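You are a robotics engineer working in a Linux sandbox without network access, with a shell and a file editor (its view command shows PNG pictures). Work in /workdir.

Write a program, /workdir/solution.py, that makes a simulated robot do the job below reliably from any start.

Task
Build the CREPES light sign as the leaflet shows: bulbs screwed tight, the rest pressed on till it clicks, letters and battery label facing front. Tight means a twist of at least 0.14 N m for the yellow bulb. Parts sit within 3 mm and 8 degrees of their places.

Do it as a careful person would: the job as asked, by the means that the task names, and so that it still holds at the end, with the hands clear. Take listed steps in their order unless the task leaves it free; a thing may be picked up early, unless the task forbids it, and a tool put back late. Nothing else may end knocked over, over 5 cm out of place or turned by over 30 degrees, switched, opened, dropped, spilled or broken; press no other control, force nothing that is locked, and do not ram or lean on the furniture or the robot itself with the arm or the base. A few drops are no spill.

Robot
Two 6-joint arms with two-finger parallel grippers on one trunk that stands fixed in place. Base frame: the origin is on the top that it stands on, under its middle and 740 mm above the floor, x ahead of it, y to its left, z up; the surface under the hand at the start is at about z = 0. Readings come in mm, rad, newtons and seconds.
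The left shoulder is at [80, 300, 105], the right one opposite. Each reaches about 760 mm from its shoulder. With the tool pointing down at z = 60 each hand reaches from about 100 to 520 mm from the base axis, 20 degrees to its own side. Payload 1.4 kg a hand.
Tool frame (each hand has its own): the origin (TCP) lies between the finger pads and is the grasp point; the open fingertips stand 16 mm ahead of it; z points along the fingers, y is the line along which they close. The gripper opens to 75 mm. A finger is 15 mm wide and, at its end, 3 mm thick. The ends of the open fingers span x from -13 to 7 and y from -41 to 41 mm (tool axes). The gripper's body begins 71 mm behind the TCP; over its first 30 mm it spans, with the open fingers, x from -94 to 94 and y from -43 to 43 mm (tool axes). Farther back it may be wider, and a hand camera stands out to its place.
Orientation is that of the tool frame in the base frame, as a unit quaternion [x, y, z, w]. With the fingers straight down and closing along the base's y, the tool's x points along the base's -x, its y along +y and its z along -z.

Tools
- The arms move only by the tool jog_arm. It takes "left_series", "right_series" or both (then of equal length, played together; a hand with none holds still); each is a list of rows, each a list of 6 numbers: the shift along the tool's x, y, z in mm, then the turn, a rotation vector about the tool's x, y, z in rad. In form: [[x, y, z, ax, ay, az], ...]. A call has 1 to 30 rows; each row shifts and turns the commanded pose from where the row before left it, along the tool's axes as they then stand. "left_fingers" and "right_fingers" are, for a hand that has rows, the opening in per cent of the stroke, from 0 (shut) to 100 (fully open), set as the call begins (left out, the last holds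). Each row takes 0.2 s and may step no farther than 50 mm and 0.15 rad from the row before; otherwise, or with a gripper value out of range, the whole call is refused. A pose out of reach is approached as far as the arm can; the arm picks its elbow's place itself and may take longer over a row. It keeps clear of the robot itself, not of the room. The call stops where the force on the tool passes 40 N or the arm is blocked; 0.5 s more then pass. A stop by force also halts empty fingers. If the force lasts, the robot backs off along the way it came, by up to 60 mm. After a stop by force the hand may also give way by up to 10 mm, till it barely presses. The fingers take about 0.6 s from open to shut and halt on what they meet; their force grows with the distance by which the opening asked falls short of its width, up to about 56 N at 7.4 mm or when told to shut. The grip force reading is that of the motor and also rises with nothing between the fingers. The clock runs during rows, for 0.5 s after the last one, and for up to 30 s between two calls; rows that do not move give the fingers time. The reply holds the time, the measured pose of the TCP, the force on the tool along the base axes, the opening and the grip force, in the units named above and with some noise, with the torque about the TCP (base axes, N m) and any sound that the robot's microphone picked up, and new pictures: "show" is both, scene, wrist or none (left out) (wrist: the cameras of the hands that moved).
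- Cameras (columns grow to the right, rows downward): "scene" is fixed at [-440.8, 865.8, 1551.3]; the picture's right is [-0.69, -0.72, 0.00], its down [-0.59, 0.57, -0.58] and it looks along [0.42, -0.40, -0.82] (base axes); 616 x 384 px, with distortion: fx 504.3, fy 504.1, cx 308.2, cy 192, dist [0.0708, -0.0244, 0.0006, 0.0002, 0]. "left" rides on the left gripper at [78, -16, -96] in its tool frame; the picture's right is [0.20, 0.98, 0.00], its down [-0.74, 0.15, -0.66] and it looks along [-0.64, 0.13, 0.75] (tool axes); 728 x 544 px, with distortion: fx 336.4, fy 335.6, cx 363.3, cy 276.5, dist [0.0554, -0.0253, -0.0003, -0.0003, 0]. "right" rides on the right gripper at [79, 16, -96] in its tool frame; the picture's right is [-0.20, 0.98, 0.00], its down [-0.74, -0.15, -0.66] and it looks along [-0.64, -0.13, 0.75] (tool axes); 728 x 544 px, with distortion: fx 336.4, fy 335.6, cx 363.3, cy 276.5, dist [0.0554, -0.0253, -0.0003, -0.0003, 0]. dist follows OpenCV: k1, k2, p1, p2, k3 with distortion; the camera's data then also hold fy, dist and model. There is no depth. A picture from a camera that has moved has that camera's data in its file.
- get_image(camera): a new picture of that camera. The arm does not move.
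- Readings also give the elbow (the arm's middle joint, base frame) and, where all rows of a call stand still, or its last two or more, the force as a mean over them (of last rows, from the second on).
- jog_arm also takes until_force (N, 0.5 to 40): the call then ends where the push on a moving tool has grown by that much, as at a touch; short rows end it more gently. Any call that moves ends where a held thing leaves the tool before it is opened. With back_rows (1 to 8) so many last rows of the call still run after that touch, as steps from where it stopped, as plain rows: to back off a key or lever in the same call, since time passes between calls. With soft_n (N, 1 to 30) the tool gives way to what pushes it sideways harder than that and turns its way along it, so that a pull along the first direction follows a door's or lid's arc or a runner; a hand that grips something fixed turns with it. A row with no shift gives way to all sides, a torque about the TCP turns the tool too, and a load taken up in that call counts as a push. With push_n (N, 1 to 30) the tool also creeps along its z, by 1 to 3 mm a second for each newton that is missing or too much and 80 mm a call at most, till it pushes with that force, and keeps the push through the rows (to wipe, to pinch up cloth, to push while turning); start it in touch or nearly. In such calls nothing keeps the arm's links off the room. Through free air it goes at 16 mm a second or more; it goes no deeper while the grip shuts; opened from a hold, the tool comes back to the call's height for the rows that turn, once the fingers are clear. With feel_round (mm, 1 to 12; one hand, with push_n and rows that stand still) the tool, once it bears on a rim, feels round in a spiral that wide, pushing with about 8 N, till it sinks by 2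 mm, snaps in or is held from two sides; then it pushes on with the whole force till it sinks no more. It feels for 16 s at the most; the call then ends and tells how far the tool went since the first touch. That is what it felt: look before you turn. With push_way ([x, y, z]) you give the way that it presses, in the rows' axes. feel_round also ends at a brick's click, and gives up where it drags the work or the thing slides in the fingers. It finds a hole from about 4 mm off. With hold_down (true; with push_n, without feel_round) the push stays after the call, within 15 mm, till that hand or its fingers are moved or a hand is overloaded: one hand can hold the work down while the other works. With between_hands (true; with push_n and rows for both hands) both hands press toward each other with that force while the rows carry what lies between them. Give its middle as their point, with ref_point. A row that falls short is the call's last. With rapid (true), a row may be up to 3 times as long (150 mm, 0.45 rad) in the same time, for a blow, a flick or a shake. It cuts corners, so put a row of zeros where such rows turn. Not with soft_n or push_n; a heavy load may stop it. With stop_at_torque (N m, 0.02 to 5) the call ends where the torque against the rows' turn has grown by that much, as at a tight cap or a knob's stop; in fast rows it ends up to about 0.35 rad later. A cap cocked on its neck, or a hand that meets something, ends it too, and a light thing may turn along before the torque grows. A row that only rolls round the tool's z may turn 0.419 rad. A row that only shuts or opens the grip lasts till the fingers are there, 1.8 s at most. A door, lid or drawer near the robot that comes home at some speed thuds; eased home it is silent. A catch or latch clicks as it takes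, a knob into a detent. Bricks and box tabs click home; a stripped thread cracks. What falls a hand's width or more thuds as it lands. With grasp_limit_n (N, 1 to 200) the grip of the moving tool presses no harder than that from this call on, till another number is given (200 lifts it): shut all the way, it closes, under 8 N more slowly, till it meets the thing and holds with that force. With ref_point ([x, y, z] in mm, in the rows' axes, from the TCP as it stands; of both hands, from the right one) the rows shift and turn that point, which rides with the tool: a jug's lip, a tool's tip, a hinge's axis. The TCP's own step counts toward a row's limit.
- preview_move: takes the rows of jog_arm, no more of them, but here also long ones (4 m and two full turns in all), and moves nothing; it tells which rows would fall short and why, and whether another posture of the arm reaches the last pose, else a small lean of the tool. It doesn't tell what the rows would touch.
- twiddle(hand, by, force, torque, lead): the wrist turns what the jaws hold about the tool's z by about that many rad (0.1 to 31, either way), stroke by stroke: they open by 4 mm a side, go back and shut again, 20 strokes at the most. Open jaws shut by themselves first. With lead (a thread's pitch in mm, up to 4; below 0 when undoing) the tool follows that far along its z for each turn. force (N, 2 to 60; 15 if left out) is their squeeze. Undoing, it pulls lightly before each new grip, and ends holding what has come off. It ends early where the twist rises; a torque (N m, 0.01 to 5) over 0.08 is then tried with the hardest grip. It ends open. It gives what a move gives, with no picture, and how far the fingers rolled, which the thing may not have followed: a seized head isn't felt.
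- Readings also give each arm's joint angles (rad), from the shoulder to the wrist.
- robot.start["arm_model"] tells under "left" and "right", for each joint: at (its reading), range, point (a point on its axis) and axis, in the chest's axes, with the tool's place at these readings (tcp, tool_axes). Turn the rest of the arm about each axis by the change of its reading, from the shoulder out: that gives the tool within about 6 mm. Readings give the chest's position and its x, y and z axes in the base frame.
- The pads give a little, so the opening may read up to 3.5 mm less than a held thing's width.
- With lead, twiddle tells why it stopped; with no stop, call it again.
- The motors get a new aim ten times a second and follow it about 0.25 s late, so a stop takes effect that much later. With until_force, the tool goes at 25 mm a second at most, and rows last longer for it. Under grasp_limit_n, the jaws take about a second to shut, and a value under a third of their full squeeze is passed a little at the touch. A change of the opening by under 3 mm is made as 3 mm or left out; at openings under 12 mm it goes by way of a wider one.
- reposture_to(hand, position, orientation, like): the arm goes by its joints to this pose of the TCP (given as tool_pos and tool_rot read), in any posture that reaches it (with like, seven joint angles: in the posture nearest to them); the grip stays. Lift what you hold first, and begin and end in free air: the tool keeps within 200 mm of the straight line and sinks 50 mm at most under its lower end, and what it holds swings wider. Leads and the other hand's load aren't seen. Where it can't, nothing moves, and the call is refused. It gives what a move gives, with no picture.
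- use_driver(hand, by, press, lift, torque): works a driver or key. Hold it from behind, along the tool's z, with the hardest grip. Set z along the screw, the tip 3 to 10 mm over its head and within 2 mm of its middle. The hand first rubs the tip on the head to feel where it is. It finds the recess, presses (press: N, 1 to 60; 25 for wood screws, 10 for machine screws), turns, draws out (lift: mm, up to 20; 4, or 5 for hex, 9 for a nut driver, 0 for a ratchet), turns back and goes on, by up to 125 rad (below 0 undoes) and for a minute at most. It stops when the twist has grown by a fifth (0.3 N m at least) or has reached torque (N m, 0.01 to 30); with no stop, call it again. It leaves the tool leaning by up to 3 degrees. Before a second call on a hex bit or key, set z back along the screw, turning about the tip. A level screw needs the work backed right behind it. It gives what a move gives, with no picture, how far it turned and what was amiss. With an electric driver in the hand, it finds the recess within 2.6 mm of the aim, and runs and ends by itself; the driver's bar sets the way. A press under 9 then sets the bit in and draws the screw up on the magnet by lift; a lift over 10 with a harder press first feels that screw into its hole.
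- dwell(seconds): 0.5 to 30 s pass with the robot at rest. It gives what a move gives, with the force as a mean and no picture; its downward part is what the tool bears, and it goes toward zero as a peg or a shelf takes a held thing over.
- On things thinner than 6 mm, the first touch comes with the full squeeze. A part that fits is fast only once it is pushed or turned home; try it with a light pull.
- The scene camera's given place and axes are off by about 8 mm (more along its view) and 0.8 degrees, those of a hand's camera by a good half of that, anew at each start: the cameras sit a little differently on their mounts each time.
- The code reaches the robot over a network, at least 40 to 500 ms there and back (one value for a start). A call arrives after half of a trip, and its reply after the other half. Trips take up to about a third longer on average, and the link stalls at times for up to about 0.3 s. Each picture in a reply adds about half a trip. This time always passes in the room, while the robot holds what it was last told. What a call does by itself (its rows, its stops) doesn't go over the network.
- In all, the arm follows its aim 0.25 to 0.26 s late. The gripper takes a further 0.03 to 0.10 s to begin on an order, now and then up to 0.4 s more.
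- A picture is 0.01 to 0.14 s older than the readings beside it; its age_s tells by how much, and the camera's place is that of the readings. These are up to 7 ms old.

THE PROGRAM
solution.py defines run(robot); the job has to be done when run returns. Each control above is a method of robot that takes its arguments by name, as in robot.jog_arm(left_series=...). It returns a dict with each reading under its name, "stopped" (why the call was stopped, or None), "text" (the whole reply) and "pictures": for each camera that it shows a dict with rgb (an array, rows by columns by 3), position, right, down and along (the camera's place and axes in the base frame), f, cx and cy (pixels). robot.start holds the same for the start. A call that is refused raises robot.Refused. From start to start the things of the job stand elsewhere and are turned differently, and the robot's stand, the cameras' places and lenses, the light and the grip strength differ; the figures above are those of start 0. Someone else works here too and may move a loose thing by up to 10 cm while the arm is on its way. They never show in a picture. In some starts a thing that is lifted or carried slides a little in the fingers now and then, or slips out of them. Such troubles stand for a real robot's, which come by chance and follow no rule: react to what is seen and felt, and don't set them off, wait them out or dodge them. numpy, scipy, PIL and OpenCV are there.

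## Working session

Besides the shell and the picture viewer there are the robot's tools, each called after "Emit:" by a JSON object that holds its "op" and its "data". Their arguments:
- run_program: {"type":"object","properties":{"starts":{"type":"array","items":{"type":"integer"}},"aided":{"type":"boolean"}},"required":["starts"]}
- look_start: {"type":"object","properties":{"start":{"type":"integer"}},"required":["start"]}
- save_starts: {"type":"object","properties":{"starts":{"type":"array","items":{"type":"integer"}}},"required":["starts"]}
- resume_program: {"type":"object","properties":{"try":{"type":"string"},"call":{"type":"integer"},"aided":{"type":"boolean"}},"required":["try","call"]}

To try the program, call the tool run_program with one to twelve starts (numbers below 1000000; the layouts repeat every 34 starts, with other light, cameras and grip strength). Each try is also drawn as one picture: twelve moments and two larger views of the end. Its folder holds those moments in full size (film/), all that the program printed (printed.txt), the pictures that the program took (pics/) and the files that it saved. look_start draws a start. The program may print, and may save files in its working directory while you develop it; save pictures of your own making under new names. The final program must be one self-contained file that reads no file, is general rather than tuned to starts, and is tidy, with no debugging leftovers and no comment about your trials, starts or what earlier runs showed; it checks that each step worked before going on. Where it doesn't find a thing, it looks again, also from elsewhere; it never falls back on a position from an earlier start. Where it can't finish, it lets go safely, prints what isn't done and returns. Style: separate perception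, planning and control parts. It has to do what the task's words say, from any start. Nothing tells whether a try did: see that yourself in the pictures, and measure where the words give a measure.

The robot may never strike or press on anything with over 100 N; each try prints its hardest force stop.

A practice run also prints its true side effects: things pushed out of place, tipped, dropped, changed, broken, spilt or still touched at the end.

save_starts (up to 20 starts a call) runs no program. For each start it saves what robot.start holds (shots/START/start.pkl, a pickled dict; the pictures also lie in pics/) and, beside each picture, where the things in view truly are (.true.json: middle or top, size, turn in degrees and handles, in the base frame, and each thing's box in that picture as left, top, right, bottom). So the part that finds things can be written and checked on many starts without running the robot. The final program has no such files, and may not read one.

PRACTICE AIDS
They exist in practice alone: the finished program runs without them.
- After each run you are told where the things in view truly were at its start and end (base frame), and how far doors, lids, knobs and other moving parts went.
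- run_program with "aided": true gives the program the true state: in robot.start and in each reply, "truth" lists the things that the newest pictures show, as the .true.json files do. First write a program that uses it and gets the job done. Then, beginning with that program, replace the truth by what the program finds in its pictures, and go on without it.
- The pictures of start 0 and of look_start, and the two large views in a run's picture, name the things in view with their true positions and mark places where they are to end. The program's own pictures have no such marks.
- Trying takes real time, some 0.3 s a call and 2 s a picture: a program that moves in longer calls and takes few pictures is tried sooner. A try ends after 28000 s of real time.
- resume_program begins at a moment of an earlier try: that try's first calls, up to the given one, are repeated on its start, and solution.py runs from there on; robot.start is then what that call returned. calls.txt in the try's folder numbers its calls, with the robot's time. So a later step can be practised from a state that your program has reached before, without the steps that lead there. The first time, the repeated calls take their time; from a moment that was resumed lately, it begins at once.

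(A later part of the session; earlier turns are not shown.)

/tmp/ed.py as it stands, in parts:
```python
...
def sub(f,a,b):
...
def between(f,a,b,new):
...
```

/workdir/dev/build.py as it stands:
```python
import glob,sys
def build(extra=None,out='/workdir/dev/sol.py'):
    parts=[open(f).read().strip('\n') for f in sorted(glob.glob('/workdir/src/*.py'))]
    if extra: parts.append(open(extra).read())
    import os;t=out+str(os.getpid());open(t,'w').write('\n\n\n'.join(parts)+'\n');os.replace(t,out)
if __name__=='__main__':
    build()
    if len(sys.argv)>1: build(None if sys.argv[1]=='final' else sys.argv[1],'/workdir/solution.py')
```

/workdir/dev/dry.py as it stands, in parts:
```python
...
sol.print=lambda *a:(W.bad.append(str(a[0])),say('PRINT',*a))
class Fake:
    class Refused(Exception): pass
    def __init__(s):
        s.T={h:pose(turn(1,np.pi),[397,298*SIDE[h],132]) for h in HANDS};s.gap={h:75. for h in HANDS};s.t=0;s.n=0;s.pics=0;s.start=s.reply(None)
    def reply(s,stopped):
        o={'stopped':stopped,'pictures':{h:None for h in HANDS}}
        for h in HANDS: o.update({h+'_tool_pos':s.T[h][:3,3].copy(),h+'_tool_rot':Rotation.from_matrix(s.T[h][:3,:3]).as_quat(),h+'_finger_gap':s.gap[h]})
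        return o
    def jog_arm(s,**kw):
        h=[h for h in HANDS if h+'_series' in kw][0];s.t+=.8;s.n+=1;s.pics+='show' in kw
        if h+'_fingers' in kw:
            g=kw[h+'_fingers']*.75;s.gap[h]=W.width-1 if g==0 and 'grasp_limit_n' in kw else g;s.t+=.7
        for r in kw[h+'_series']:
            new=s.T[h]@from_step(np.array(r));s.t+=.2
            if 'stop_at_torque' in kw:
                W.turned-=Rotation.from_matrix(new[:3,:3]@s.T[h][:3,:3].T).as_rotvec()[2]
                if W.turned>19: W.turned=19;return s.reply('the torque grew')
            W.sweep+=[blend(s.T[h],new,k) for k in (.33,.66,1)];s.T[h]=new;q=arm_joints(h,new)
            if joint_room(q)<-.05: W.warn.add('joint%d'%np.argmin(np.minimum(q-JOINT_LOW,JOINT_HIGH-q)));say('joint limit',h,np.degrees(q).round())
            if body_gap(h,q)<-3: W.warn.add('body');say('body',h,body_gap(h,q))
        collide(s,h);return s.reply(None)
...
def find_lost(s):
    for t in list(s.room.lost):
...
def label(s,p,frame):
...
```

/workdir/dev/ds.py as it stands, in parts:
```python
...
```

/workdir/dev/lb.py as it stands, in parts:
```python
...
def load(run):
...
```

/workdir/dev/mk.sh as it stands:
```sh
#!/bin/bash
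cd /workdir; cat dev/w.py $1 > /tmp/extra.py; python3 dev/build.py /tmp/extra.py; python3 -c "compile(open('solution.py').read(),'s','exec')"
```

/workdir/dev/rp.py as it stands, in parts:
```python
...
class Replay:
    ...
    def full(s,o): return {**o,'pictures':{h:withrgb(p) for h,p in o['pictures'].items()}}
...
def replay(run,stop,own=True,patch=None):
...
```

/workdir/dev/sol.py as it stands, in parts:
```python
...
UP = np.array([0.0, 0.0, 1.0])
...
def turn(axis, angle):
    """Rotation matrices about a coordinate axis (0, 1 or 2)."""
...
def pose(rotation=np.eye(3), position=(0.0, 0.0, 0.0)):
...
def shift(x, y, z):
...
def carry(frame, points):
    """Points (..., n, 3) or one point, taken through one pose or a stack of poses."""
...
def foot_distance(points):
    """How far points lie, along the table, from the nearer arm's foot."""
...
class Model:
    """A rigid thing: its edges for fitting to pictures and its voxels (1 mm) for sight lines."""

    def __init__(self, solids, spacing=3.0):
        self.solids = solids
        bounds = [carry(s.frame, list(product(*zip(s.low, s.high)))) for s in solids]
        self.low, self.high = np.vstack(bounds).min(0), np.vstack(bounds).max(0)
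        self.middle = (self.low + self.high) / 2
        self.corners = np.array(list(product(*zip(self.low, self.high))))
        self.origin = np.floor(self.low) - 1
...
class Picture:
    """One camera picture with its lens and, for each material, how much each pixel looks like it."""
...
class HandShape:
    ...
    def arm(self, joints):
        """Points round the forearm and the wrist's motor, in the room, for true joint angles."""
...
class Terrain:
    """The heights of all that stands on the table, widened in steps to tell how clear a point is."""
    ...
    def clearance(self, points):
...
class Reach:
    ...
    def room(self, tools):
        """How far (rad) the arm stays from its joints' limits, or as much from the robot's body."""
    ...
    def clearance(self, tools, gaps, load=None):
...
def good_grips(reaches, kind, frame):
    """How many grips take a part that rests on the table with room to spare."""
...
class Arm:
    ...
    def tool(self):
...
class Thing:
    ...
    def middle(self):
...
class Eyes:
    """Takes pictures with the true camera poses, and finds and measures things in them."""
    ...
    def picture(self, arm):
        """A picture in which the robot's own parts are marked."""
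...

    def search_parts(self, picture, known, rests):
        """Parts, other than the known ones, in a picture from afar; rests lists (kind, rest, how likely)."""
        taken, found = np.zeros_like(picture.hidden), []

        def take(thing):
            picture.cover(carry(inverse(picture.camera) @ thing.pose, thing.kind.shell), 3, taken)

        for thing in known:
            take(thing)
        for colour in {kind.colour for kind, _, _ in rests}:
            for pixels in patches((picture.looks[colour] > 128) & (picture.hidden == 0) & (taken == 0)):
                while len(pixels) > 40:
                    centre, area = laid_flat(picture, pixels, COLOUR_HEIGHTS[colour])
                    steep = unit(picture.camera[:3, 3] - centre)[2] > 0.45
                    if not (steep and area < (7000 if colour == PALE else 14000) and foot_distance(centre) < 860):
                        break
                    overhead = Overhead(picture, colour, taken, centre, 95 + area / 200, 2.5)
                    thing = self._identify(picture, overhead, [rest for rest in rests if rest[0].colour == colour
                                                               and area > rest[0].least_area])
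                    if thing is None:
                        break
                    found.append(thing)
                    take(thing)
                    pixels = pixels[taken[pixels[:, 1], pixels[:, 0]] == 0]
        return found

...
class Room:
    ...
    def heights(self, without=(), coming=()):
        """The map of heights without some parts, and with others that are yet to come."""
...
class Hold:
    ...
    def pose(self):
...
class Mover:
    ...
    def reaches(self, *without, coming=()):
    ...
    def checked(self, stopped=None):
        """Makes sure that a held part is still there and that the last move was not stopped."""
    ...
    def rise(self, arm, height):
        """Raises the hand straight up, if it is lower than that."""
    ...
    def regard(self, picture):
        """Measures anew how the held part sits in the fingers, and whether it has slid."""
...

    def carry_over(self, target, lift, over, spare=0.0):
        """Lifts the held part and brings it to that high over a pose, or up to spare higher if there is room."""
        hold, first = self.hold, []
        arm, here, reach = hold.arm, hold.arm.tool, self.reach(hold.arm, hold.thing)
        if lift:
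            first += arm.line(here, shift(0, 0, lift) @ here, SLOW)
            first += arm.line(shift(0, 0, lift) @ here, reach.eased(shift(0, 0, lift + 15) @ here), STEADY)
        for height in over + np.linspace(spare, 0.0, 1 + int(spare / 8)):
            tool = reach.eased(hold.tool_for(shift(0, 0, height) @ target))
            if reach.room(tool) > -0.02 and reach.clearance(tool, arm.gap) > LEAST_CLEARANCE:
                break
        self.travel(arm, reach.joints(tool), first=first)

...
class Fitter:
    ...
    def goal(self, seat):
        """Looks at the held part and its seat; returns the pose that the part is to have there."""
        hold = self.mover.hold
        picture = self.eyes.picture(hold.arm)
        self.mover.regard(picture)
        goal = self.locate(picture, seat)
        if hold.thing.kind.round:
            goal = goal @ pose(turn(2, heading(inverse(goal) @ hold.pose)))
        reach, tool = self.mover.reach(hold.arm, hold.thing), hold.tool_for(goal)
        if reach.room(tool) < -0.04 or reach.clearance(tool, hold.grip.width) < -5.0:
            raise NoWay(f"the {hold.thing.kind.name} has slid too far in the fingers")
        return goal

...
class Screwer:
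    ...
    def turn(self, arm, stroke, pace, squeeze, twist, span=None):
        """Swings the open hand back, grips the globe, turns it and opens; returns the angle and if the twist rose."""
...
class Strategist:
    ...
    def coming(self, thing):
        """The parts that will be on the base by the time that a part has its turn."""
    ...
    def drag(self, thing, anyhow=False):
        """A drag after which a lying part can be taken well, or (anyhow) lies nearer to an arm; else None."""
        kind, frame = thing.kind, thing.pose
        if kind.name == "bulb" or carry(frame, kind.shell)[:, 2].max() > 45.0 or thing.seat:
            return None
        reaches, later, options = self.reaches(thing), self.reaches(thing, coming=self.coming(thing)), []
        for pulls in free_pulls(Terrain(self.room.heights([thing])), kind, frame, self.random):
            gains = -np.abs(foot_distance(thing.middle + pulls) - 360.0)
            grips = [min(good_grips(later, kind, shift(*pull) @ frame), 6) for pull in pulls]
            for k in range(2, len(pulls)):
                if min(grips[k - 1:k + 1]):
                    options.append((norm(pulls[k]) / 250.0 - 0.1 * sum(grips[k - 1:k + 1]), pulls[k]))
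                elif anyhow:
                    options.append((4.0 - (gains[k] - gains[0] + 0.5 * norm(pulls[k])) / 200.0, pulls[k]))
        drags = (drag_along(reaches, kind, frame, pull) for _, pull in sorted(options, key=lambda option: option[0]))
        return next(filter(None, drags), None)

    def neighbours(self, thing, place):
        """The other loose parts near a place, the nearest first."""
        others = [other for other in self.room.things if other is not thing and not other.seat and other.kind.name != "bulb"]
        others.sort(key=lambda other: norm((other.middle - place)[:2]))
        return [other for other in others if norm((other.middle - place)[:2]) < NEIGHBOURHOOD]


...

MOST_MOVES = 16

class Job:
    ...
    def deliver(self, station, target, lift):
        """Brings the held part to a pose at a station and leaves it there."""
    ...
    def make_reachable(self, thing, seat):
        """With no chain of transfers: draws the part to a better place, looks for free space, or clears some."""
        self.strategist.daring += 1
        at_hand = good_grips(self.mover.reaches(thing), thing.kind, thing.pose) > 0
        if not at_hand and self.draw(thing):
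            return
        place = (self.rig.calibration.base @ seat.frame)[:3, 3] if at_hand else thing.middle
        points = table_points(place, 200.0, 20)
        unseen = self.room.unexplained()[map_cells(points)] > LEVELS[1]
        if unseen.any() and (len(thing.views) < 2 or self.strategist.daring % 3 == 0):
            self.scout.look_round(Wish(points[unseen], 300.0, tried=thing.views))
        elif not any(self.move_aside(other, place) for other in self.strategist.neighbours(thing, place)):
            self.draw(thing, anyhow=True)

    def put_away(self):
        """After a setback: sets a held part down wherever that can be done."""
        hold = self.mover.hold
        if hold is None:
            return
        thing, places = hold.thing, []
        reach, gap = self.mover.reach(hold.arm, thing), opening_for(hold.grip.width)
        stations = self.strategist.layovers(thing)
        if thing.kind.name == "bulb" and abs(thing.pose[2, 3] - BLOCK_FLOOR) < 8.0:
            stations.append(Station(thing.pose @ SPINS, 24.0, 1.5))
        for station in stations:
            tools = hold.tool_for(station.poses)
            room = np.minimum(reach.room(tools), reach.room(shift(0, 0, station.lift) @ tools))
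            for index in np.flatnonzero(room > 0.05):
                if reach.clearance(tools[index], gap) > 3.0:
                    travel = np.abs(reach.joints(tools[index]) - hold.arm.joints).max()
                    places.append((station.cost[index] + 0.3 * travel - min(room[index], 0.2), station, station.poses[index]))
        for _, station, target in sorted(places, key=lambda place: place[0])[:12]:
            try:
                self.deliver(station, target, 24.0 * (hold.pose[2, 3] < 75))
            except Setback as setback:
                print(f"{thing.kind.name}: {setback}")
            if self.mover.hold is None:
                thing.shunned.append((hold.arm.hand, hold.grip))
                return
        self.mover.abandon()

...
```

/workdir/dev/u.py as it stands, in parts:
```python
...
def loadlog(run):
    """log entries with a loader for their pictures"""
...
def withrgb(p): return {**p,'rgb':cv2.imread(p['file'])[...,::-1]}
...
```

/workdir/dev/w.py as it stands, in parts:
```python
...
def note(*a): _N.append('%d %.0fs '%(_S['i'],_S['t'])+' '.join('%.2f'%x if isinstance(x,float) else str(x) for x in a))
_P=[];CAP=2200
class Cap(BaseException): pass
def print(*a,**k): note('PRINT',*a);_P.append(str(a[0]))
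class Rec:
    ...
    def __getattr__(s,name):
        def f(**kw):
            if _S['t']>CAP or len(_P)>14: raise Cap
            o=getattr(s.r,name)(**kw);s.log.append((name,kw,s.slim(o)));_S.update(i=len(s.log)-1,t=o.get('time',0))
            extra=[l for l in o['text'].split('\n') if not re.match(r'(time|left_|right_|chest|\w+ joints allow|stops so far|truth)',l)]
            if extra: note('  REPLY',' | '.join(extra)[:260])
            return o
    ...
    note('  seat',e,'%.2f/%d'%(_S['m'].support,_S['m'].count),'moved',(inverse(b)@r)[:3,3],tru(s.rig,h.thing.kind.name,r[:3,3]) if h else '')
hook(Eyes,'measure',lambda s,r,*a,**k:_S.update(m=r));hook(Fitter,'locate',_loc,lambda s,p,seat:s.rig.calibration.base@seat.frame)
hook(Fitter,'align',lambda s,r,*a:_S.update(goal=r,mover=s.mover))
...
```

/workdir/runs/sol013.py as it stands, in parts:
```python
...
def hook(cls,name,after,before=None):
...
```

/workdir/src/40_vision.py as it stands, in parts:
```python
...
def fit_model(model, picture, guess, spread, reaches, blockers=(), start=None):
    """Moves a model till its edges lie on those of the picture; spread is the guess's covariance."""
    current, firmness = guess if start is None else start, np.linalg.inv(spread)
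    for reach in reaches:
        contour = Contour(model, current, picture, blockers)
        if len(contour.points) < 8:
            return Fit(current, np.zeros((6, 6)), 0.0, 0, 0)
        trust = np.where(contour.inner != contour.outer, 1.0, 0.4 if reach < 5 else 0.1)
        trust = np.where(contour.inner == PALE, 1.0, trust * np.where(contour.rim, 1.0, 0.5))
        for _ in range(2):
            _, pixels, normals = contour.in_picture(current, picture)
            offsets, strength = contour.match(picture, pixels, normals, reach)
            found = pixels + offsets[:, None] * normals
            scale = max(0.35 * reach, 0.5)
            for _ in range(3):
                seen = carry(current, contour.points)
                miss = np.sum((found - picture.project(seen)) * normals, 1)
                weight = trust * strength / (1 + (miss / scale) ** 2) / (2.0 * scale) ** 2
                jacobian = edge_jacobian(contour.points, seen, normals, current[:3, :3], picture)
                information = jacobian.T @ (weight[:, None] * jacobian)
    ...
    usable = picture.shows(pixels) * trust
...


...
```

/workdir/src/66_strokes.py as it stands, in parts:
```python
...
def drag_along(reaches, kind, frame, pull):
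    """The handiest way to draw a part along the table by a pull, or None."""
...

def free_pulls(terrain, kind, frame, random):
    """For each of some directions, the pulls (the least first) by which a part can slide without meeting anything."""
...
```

```bash
cd /workdir/dev; awk '$1>=443' ../runs/013_start22/notes.txt | grep -v "things" | cut -c1-150 | head -60; ls ../runs/013_start22/film | head -20; ls ../shots/22/pics
```

```text
443 1262s DONE letter 5 (E)
443 1262s PLAN letter 6 (S) [497.   4.  13.] cpu 0.5
443 1262s DRAG S [497.   4.  13.] False None cpu 0.5
445 1272s look 300.00 ('left', [396.0, 93.0, 370.0])
445 1272s PLAN letter 6 (S) [497.   4.  13.] cpu 0.6
445 1272s DRAG S [497.   4.  13.] False None cpu 0.5
447 1282s look 300.00 ('right', [392.0, -129.0, 343.0])
447 1282s PLAN letter 6 (S) [497.   4.  13.] cpu 0.5
447 1282s DRAG S [497.   4.  13.] False None cpu 0.5
449 1291s look 300.00 ('left', [384.0, 118.0, 334.0])
449 1291s PLAN letter 6 (S) [497.   4.  13.] cpu 0.7
449 1291s DRAG S [497.   4.  13.] False None cpu 0.6
449 1291s DRAG S [497.   4.  13.] True None cpu 2.9
449 1291s PLAN letter 6 (S) [497.   4.  13.] cpu 0.7
449 1291s DRAG S [497.   4.  13.] False None cpu 0.6
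449 1291s DRAG S [497.   4.  13.] True None cpu 2.9
449 1291s PLAN letter 6 (S) [497.   4.  13.] cpu 0.7
449 1291s DRAG S [497.   4.  13.] False None cpu 0.7
450 1304s look 300.00 ('left', [386.0, -82.0, 355.0])
450 1304s PLAN letter 6 (S) [497.   4.  13.] cpu 0.7
450 1304s DRAG S [497.   4.  13.] False None cpu 0.7
450 1304s DRAG S [497.   4.  13.] True right [ 15. -79.   0.] 28 cpu 2.7
452 1316s   sight S 0.76 223 [ 1.4 -1.9  2.1 -0.3 -0.2 -0.1]
454 1323s   sight S 0.74 219 [-1.9  0.3 -0.5 -0.2  0.2 -0.2]
454 1323s   dragged to [514. -60.  12.]
454 1323s PLAN letter 6 (S) [514. -60.  12.] cpu 0.7
454 1323s DRAG S [514. -60.  12.] False None cpu 0.7
454 1323s DRAG S [514. -60.  12.] True right [-10. -79.   0.] 17 cpu 0.8
456 1334s   sight S 0.79 205 [ 0.1 -0.6  0.4 -0.1  0.1  0.1]
458 1341s   sight S 0.79 189 [-0.8  0.8 -1.8 -0.1 -0.1  0.1]
458 1341s   dragged to [ 511. -130.   13.]
458 1341s PLAN letter 6 (S) [ 511. -130.   13.] cpu 0.7
458 1341s DRAG S [ 511. -130.   13.] False None cpu 0.4
459 1345s look 300.00 ('right', [382.0, -82.0, 402.0])
459 1345s PLAN letter 6 (S) [ 511. -130.   13.] cpu 0.7
459 1345s DRAG S [ 511. -130.   13.] False None cpu 0.4
459 1345s DRAG S [ 511. -130.   13.] True right [ -0. 180.   0.] 22 cpu 1.4
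461 1356s   sight S 0.77 217 [ 0.4  0.1 -1.1 -0.1  0.1 -0.1]
463 1365s   sight S 0.76 214 [ 1.8 -1.  -1.5 -0.3  0.5 -0.3]
463 1365s   dragged to [516.  47.  12.]
463 1365s PLAN letter 6 (S) [516.  47.  12.] cpu 0.7
463 1365s DRAG S [516.  47.  12.] False None cpu 0.6
463 1365s DRAG S [516.  47.  12.] True left [-8. 80.  0.] 17 cpu 1.3
465 1377s   sight S 0.73 226 [ 2.  -0.6 -0.1 -0.2 -0.3  0.1]
467 1384s   sight S 0.72 206 [ 7.5  0.8  3.7 -0.1  0.4  0.1]
467 1384s   dragged to [516. 111.  13.]
467 1384s PLAN letter 6 (S) [516. 111.  13.] cpu 0.7
467 1384s DRAG S [516. 111.  13.] False left [ -8. 260.   0.] 11 cpu 0.9
468 1387s   sight S 0.68 206 [-0.6 -1.4  0.6 -0.2 -0.   0.1]
471 1399s   sight S 0.69 212 [ 2.8 -0.5 -1.4  0.1  0.5 -0.2]
471 1399s   dragged to [512. 366.  11.]
471 1399s PLAN letter 6 (S) [512. 366.  11.] l/80>[162. 502.  16.]l l/70>[ 240. -220.    0.]u r/14>[ 413. -108.   62.]u cpu 3.7
472 1406s   sight S 0.65 169 [ 1.9 -1.4  1.9 -0.4  0.  -0.3]
475 1410s PRINT letter 6 (S): the S was not gripped
475 1410s PLAN letter 6 (S) [511. 364.  10.] l/70>[238. 558.  16.]l l/55>[180.   0.   0.]u r/14>[ 413. -108.   62.]u cpu 3.7
476 1416s   sight S 0.65 192 [ 0.5  1.7 -1.4 -0.2 -0.1 -0.2]
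479 1420s   took 49.40 [ 0.6  0.  -0.5 -0.   0.3 -0. ] F [0.9, -0.8, 1.4]
480 1426s   held  [ 0.7 -0.1  0.6 -0.5  0.5 -0.5] gap 49.40 0.63/171 0.64/171 0.63/170 0.64/171 0.63/170 0.64/171 0.63/170
483 1430s   put
483 1430s PLAN letter 6 (S) [256. 517.  13.] l/60>[160. -80.   0.]u r/14>[ 413. -108.   62.]u cpu 1.2
00_0s.png
01_42s.png
02_108s.png
03_170s.png
04_241s.png
05_342s.png
06_473s.png
07_654s.png
08_903s.png
09_1058s.png
10_1245s.png
11_1452s.png
000_left.json
000_left.png
000_left.true.json
000_right.json
000_right.png
000_right.true.json
000_scene.json
000_scene.png
000_scene.true.json
```

View /workdir/shots/22/pics/000_scene.png

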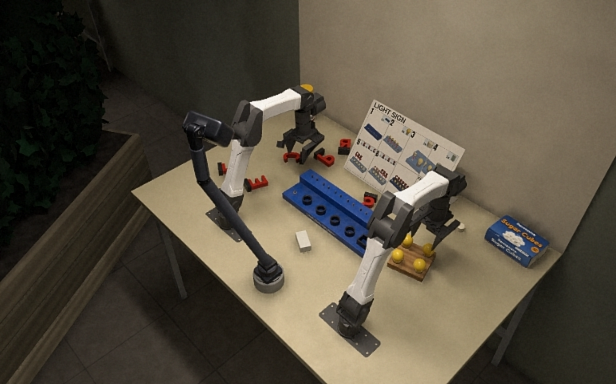

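```bash
cd /workdir/dev; grep -h -A4 "knob is not where" ../runs/013_start{9,22}/notes.txt | cut -c1-120; sed -n 1,40p ../src/60*.py; cat ../src/00*.py
```

```text
218 703s PRINT knob: the knob is not where it was
220 707s look 273.00 ('right', [250.0, 41.0, 365.0])
220 707s things kno(458,-90)0.4
220 707s PLAN knob [459. -90.  10.] l/16>[477. 149.  34.]u cpu 0.4
222 716s   sight knob 0.86 111 [-1.3  0.1  1.9 -0.  -0.3 -0. ]
--
220 674s PRINT knob: the knob is not where it was
222 681s look 273.00 ('right', [326.0, -335.0, 347.0])
222 681s things kno(644,-317)0.3
222 681s PLAN knob [ 644. -318.   11.] r/48>[330. 223.  34.]u cpu 1.5
223 689s   sight knob 0.78 93 [-0.6  4.1 -0.2 -0.   0.  -0.1]
# ----------------------------------------------------------------------------------------------
# Planning: free space and the ways through it
# ----------------------------------------------------------------------------------------------

MAP_CELL, MAP_CORNER, MAP_SHAPE = 2.5, np.array([-200.0, -800.0]), (480, 640)
LEAST_ROOM, LEAST_CLEARANCE, BACK_OFF = 0.03, 2.5, 42.0


def map_cells(points):
    cells = ((points[..., :2] - MAP_CORNER) / MAP_CELL).astype(np.int32)
    return cells[..., 0].clip(0, MAP_SHAPE[0] - 1), cells[..., 1].clip(0, MAP_SHAPE[1] - 1)


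def stamp_column(heights, x, y, radius, top):
    mark = np.zeros(MAP_SHAPE, np.uint8)
    row, col = map_cells(np.array([x, y]))
    cv2.circle(mark, (int(col), int(row)), int(radius / MAP_CELL), 1, -1)
    np.maximum(heights, mark * np.int16(top), out=heights)


def stamp_points(heights, points):
    np.maximum.at(heights, map_cells(points), points[:, 2].astype(np.int16) + 1)


class Terrain:
    """The heights of all that stands on the table, widened in steps to tell how clear a point is."""

    STEPS = np.array([0, 1, 2, 3, 5, 7, 10])

    def __init__(self, heights):
        self.heights = np.stack([cv2.dilate(heights, disc(step)) for step in self.STEPS], -1)
        self.heights[self.heights == 0] = -100

    def clearances(self, points, margins=0.0):
        """How clear (mm, up to 25) each point is; the table top counts three times as far."""
        over = points[..., 2:].astype(np.float32) - self.heights[map_cells(points)]
        beside = np.minimum(over, (self.STEPS * MAP_CELL).astype(np.float32)).max(-1)
        return np.minimum(beside - margins, 3 * (points[..., 2] - margins))

    def clearance(self, points):
"""Builds the CREPES light sign: bulbs, dimmer knob, battery pack and letters, in the leaflet's order."""

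from dataclasses import dataclass, field
from itertools import product

import cv2
import numpy as np
from numpy.linalg import norm
from scipy import ndimage
from scipy.spatial import ConvexHull
from scipy.spatial.transform import Rotation
```

```bash
cd /workdir/dev; cat > e4.py <<'EOF'
from ed import *
s=open('../src/66_strokes.py').read()
i=s.index('def free_pulls(')
open('../src/66_strokes.py','w').write(s[:i]+'''class DragPlanner:
    """Where a lying part can slide to, and which of these places it had best be drawn to."""

    SPAN, STEP = 45, 10.0

    def __init__(self, kind, frame, terrain, reaches, random):
        self.kind, self.frame, self.terrain, self.reaches, self.random = kind, frame, terrain, reaches, random
        self.outline = carry(frame, kind.shell) * [1, 1, 0] + 9 * UP
        self.lanes = [np.outer(np.arange(0, 381, 20), turn(2, angle)[:, 0])
                      for angle in (random.uniform() + np.arange(24)) * np.pi / 12]
        self.lanes = [pulls[np.logical_and.accumulate(self._free(pulls))] for pulls in self.lanes]
        self.pulls = np.concatenate([pulls[2:] for pulls in self.lanes])

    def _free(self, pulls):
        return self.terrain.clearance(self.outline + pulls[..., None, :]) >= min(self.terrain.clearance(self.outline), 8.0)

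    def _grips(self, pull):
        return min(good_grips(self.reaches, self.kind, shift(*pull) @ self.frame), 6)

    def to_grips(self):
        """The pulls after which the part can be taken well, the best first."""
        options = []
        for pulls in self.lanes:
            grips = [self._grips(pull) for pull in pulls]
            options += [(norm(pulls[k]) / 250.0 - 0.1 * sum(grips[k - 1:k + 1]), pulls[k])
                        for k in range(2, len(pulls)) if min(grips[k - 1:k + 1])]
        return [pull for _, pull in sorted(options, key=lambda option: option[0])]

    def toward_grips(self):
        """The pulls that shorten the way, round what lies between, to a place where it can be taken well."""
        grid = self.STEP * np.moveaxis(np.mgrid[-self.SPAN:self.SPAN + 1, -self.SPAN:self.SPAN + 1, :1][..., 0], 0, -1)
        free = np.array([self._free(row) for row in grid])
        labels = ndimage.label(free, np.ones((3, 3)))[0]
        steps = np.full(free.shape, np.inf)
        for cell in 3 * np.argwhere((labels == labels[self.SPAN, self.SPAN])[::3, ::3]):
            steps[tuple(cell)] = 0.0 if self._grips(grid[tuple(cell)]) > 2 else np.inf
        for _ in range(2 * self.SPAN):
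            steps = np.minimum(steps, ndimage.minimum_filter(np.where(free, steps, np.inf), 3) + 1)
        left = steps[tuple(self.SPAN + np.round(self.pulls[:, :2] / self.STEP).astype(int).T)]
        return [self.pulls[k] for k in np.argsort(left) if left[k] < steps[self.SPAN, self.SPAN] - 3]

    def anywhere(self):
        """All pulls, the long ones that end at a handy distance from an arm first."""
        handiness = -np.abs(foot_distance(carry(self.frame, self.kind.model.middle) + self.pulls) - 360.0)
        return self.pulls[np.argsort(-handiness - 0.5 * np.minimum(norm(self.pulls, axis=1), 240.0))]
''')
between('86','''        reaches, later, options = self.reaches(thing)''','''    def neighbours(''','''        reaches, later = self.reaches(thing), self.reaches(thing, coming=self.coming(thing))
        planner = DragPlanner(kind, frame, Terrain(self.room.heights([thing])), later, self.random)
        rankings = [planner.to_grips, planner.toward_grips] + [planner.anywhere] * anyhow
        return next(filter(None, (drag_along(reaches, kind, frame, pull) for ranking in rankings for pull in ranking())), None)

''')
sub('86','"""A drag after which a lying part can be taken well, or (anyhow) lies nearer to an arm; else None."""','"""A drag that brings a lying part to or toward where it can be taken well, or (anyhow) elsewhere; or None."""')
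sub('66','''    def __init__(self, kind, frame, terrain, reaches, random):
        self.kind, self.frame, self.terrain, self.reaches, self.random = kind, frame, terrain, reaches, random
''','''    def __init__(self, kind, frame, terrain, reaches, random):
        self.kind, self.frame, self.terrain, self.reaches = kind, frame, terrain, reaches
''')
sub('90','MOST_MOVES = 16','MOST_MOVES = 28')
sub('90','''        for _ in range(2):
            self.scout.find_lost()''','''        for _ in range(3):
            self.scout.find_lost()''')
sub('90','''        hold = self.mover.hold
        if hold is None:
            return
        thing, places = hold.thing, []
''','''        hold = self.mover.hold
        if hold is None or not self.mover.lift_clear():
            return
        thing, places = hold.thing, []
''')
sub('90','self.deliver(station, target, 24.0 * (hold.pose[2, 3] < 75))','self.deliver(station, target, 0.0)')
sub('80','''    def carry_over(self''','''    def lift_clear(self):
        """Raises the held part straight up, out of what it may be caught in; returns whether it is still held."""
        hold = self.hold
        self.rise(hold.arm, hold.arm.tool[2, 3] + np.clip(125.0 - carry(hold.pose, hold.thing.kind.shell)[:, 2].min(), 0.0, 45.0))
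        try:
            self.regard(self.eyes.picture(hold.arm))
            self.checked()
        except Setback as setback:
            print(setback)
        return self.hold is not None

    def carry_over(self''')
sub('90','''        if unseen.any() and (len(thing.views) < 2 or self.strategist.daring % 3 == 0):''','''        if unseen.any() and len(thing.views) < 2 + self.strategist.daring // 5:''')
EOF
python3 e4.py; cat ed.py; sed -i 's/len(_P)>14/len(_P)>24/; s/CAP=2200/CAP=2300/' w.py; sed -i "s/hook(Eyes,'measure',lambda s,r,\*a,\*\*k:_S.update(m=r));/hook(Eyes,'measure',lambda s,r,*a,**k:_S.update(m=r));hook(Eyes,'measure_base',lambda s,r,*a,**k:_S.update(m=r));/" w.py; sed -i "s/o={'stopped':stopped,/o={'left_wrist_force':[0,0,0],'right_wrist_force':[0,0,0],'stopped':stopped,/" dry.py; pkill -f ds.py; (timeout 500 python3 dry.py 22 3 13 > /tmp/d1 2>&1 &) ; timeout 500 python3 dry.py 5 9 2; cat /tmp/d1
```

```text
import os; os.chdir('/workdir')
def sub(f,a,b):
    f=[x for x in os.listdir('src') if x.startswith(f)][0] if not f.startswith('dev') else '../'+f
    f='src/'+f;s=open(f).read(); assert s.count(a)>=1,(f,a); open(f,'w').write(s.replace(a,b,1))
def between(f,a,b,new):
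    f='src/'+[x for x in os.listdir('src') if x.startswith(f)][0];s=open(f).read();i=s.index(a);j=s.index(b,i) if b else len(s);open(f,'w').write(s[:i]+new+s[j:])
5 OK 1110s 386c 97p cpu67  bu:r15 bu:r7 bu:r0 bu:r7 kn:r15 ba:rrrrr0 C:lll14 R:lll21 E:ll28 P:~P40/120llr14 E:lr14 S:llr14 HIT-hand 0
9 OK 1073s 368c 92p cpu57 ~R22/100 bu:r32 bu:r24 bu:r15 bu:r7 kn:rl0 ba:rrrl0 C:lrl21 R:rl21 E:ll14 P:lll7 E:ll7 S:ll7 0
2 OK 1126s 383c 100p cpu72 +Pl bu:l32 bu:l48 bu:r48 bu:r40 kn:l7 ba:ll15 C:lrl7 R:lrl7 E:lrl7 P:rl14 E:???~E68/119~E57/220lll14 S:lrl21 HIT-arm HIT-hand 0
22 OK 1085s 364c 96p cpu58 ~P11/80 bu:r24 bu:r7 bu:r0 bu:r0 kn:r32 ba:lr0 C:ll14 R:~R45/140lll21 E:ll21 P:lll21 E:lr21 S:???~S5/140~S5/200lr14 HIT-hand 0
3 OK 1122s 381c 96p cpu77  bu:r7 bu:r0 bu:r0 bu:r7 kn:r15 ba:?~b45/220rlllr0 C:llr35 R:lrr21 E:lr14 P:~P22/80lr14 E:lr7 S:lr7 HIT-hand 0Traceback (most recent call last):
  File "/workdir/dev/e4.py", line 2, in <module>
    s=open('../src/66_strokes.py').read()
      ~~~~^^^^^^^^^^^^^^^^^^^^^^^^
FileNotFoundError: [Errno 2] No such file or directory: '../src/66_strokes.py'
```

```bash
cd /workdir/dev; sed -i "s#'../src/66_strokes.py'#'src/66_strokes.py'#g" e4.py; python3 e4.py; sed -i 's/^class Fake:/sol.DRAG_PRESS=0.\nclass Fake:/' dry.py; (timeout 560 python3 dry.py 22 3 13 > /tmp/d1 2>&1 &) ; timeout 560 python3 dry.py -v 2 | grep -E "HIT|drag|OK|FAIL|PRINT"; timeout 300 python3 dry.py 5 9; cat /tmp/d1
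```

```text
 952 drag E left [803. 356.  13.] [ -66. -100.    0.] 68
 963 drag E left [737. 256.  13.] [-202.  130.    0.] 51
2 OK 1120s 380c 99p cpu90 +Pl bu:l32 bu:l48 bu:r48 bu:r40 kn:l7 ba:ll15 C:lrl7 R:lrl7 E:lrl7 P:rl14 E:??~E68/119~E51/240lll14 S:lrl21 0
5 OK 1113s 386c 97p cpu81  bu:r15 bu:r7 bu:r0 bu:r7 kn:r15 ba:rrrrr0 C:lll14 R:lll21 E:ll28 P:~P40/120llr14 E:lr14 S:llr14 0
9 OK 1075s 369c 92p cpu72 ~R22/100 bu:r32 bu:r24 bu:r15 bu:r7 kn:rl0 ba:rrrl0 C:lrl21 R:rl21 E:ll14 P:lll7 E:ll7 S:ll7 0
22 OK 1059s 357c 93p cpu62 ~P11/80 bu:r24 bu:r7 bu:r0 bu:r0 kn:r32 ba:lr0 C:ll14 R:~R45/120lll21 E:ll21 P:lll21 E:lr21 S:~S5/60~S5/320lr14 0
3 OK 1108s 374c 93p cpu88  bu:r7 bu:r0 bu:r0 bu:r7 kn:r15 ba:~b51/380rrlr0 C:llr35 R:lrr21 E:lr14 P:~P22/80lr14 E:lr7 S:lr7 HIT-load 0
13 OK 1096s 378c 97p cpu79  bu:r24 bu:r7 bu:r0 bu:r0 kn:rl0 ba:?~b11/80rrrrr0 C:ll14 R:ll14 E:lll21 P:lr21 E:llr21 S:lr14 0
```

```bash
cd /workdir/dev; cat > t4.py <<'EOF'
from rp import *
for run,stop in (('013_start22',30),('013_start0',26)):
    m,job=replay(run,stop,own=False)
    print([l for l in m._N if 'things' in l or 'Trace' in l or 'sight' in l]);print([l.strip() for l in open(f'/workdir/runs/{run}/notes.txt') if ('things' in l or 'sight' in l) and int(l.split()[0])<=stop])
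# face-up S
L=loadlog('013_start9');D=pickle.load(open('/workdir/runs/013_start13/ds.pkl','rb'))
EOF
timeout 500 python3 t4.py
```

```text
diverged at 29
30 141s real 30.96 cpu 31.45 0 prints, last: []
['19 77s things bul(427,-230)2.2 bul(355,-250)1.7 C(482,396)1.3 bul(447,-305)1.2 kno(636,-306)0.7 S(497,3)0.4 bat(196,36)0.4 bul(381,-327)0.3 P(572,307)0.3 E(269,386)0.3 R(688,300)0.2', '21 104s things', '23 111s things', '24 116s things', '25 120s things', '27 128s things E(244,532)0.6', '28 135s   sight P 0.75 186 [ 3.4  6.1  1.3  0.2 -0.2  0.7]', '30 141s   sight P 0.61 124 [ 1.8 -0.7  0.2  0.2 -0.4 -0.2]']
['19 77s things bul(427,-230)2.2 bul(354,-248)1.7 C(481,396)1.3 bul(447,-305)1.2 kno(636,-306)0.7 S(497,4)0.4 bat(196,36)0.4 P(572,308)0.3 bul(382,-327)0.3 E(269,386)0.3 R(688,301)0.2', '21 104s things', '23 111s things', '24 116s things', '25 120s things', '27 128s things E(244,532)0.6', '28 135s   sight P 0.75 186 [ 3.3  6.2  1.3  0.2 -0.2  0.7]', '30 141s   sight P 0.62 126 [ 4.2 -0.9  0.7  0.2 -0.5 -0.3]']
diverged at 16
26 124s real 9.49 cpu 40.96 0 prints, last: []
[]
['22 83s things R(413,270)1.6 bul(433,-174)1.4 bul(505,-100)1.4 bul(507,-173)1.2 C(510,213)1.2 S(435,467)1.1 bul(431,-100)1.0 kno(275,-283)0.8 E(184,413)0.6 P(678,330)0.6 bat(305,-382)0.5 E(250,538)0.2', '23 116s   sight bulb 1.00 60 [ 0.7 -4.4  2.1 -0.2 -0.   0. ]']
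```

```bash
cd /workdir/dev; cat > t5.py <<'EOF'
from rp import *
import sol
def patch(m):
    def show(s,r,b,p,known,rests):
        if m._S['i']>=458:
            q=sol.Picture(withrgb(s.rig.robot.r.L[s.rig.robot.r.i][2]['pictures'][p.arm.hand]));old=p.looks;p.looks=q.looks
            print(m._S['i'],[(t.kind.name,t.middle.round(),round(t.credit,2),t.pose[2,:3].round(1)) for t in orig(s,p,known,rests)],flush=True);p.looks=old
    orig=m.Eyes.search_parts
    m.hook(m.Eyes,'search_parts',show)
m,job=replay('013_start9',466,patch=patch)
EOF
timeout 570 python3 t5.py
```

```text
458 [('S', array([559., 630.,  14.]), np.float64(0.34), array([-0. , -1. , -0.1]))]
460 [('S', array([558., 631.,  14.]), np.float64(0.31), array([ 0. , -1. , -0.1]))]
461 []
462 []
463 [('S', array([559., 630.,  13.]), np.float64(0.21), array([-0. , -1. , -0.1]))]
464 [('S', array([560., 630.,  13.]), np.float64(0.02), array([ 0. , -1. , -0.1]))]
466 []
466 1404s real 198.15 cpu 203.85 13 prints, last: ['letter 6 (S): the S slipped out of the fingers']
```

```bash
cd /workdir; dev/mk.sh; cp solution.py runs/sol014.py; wc -l solution.py
```

```text
3071 solution.py
```

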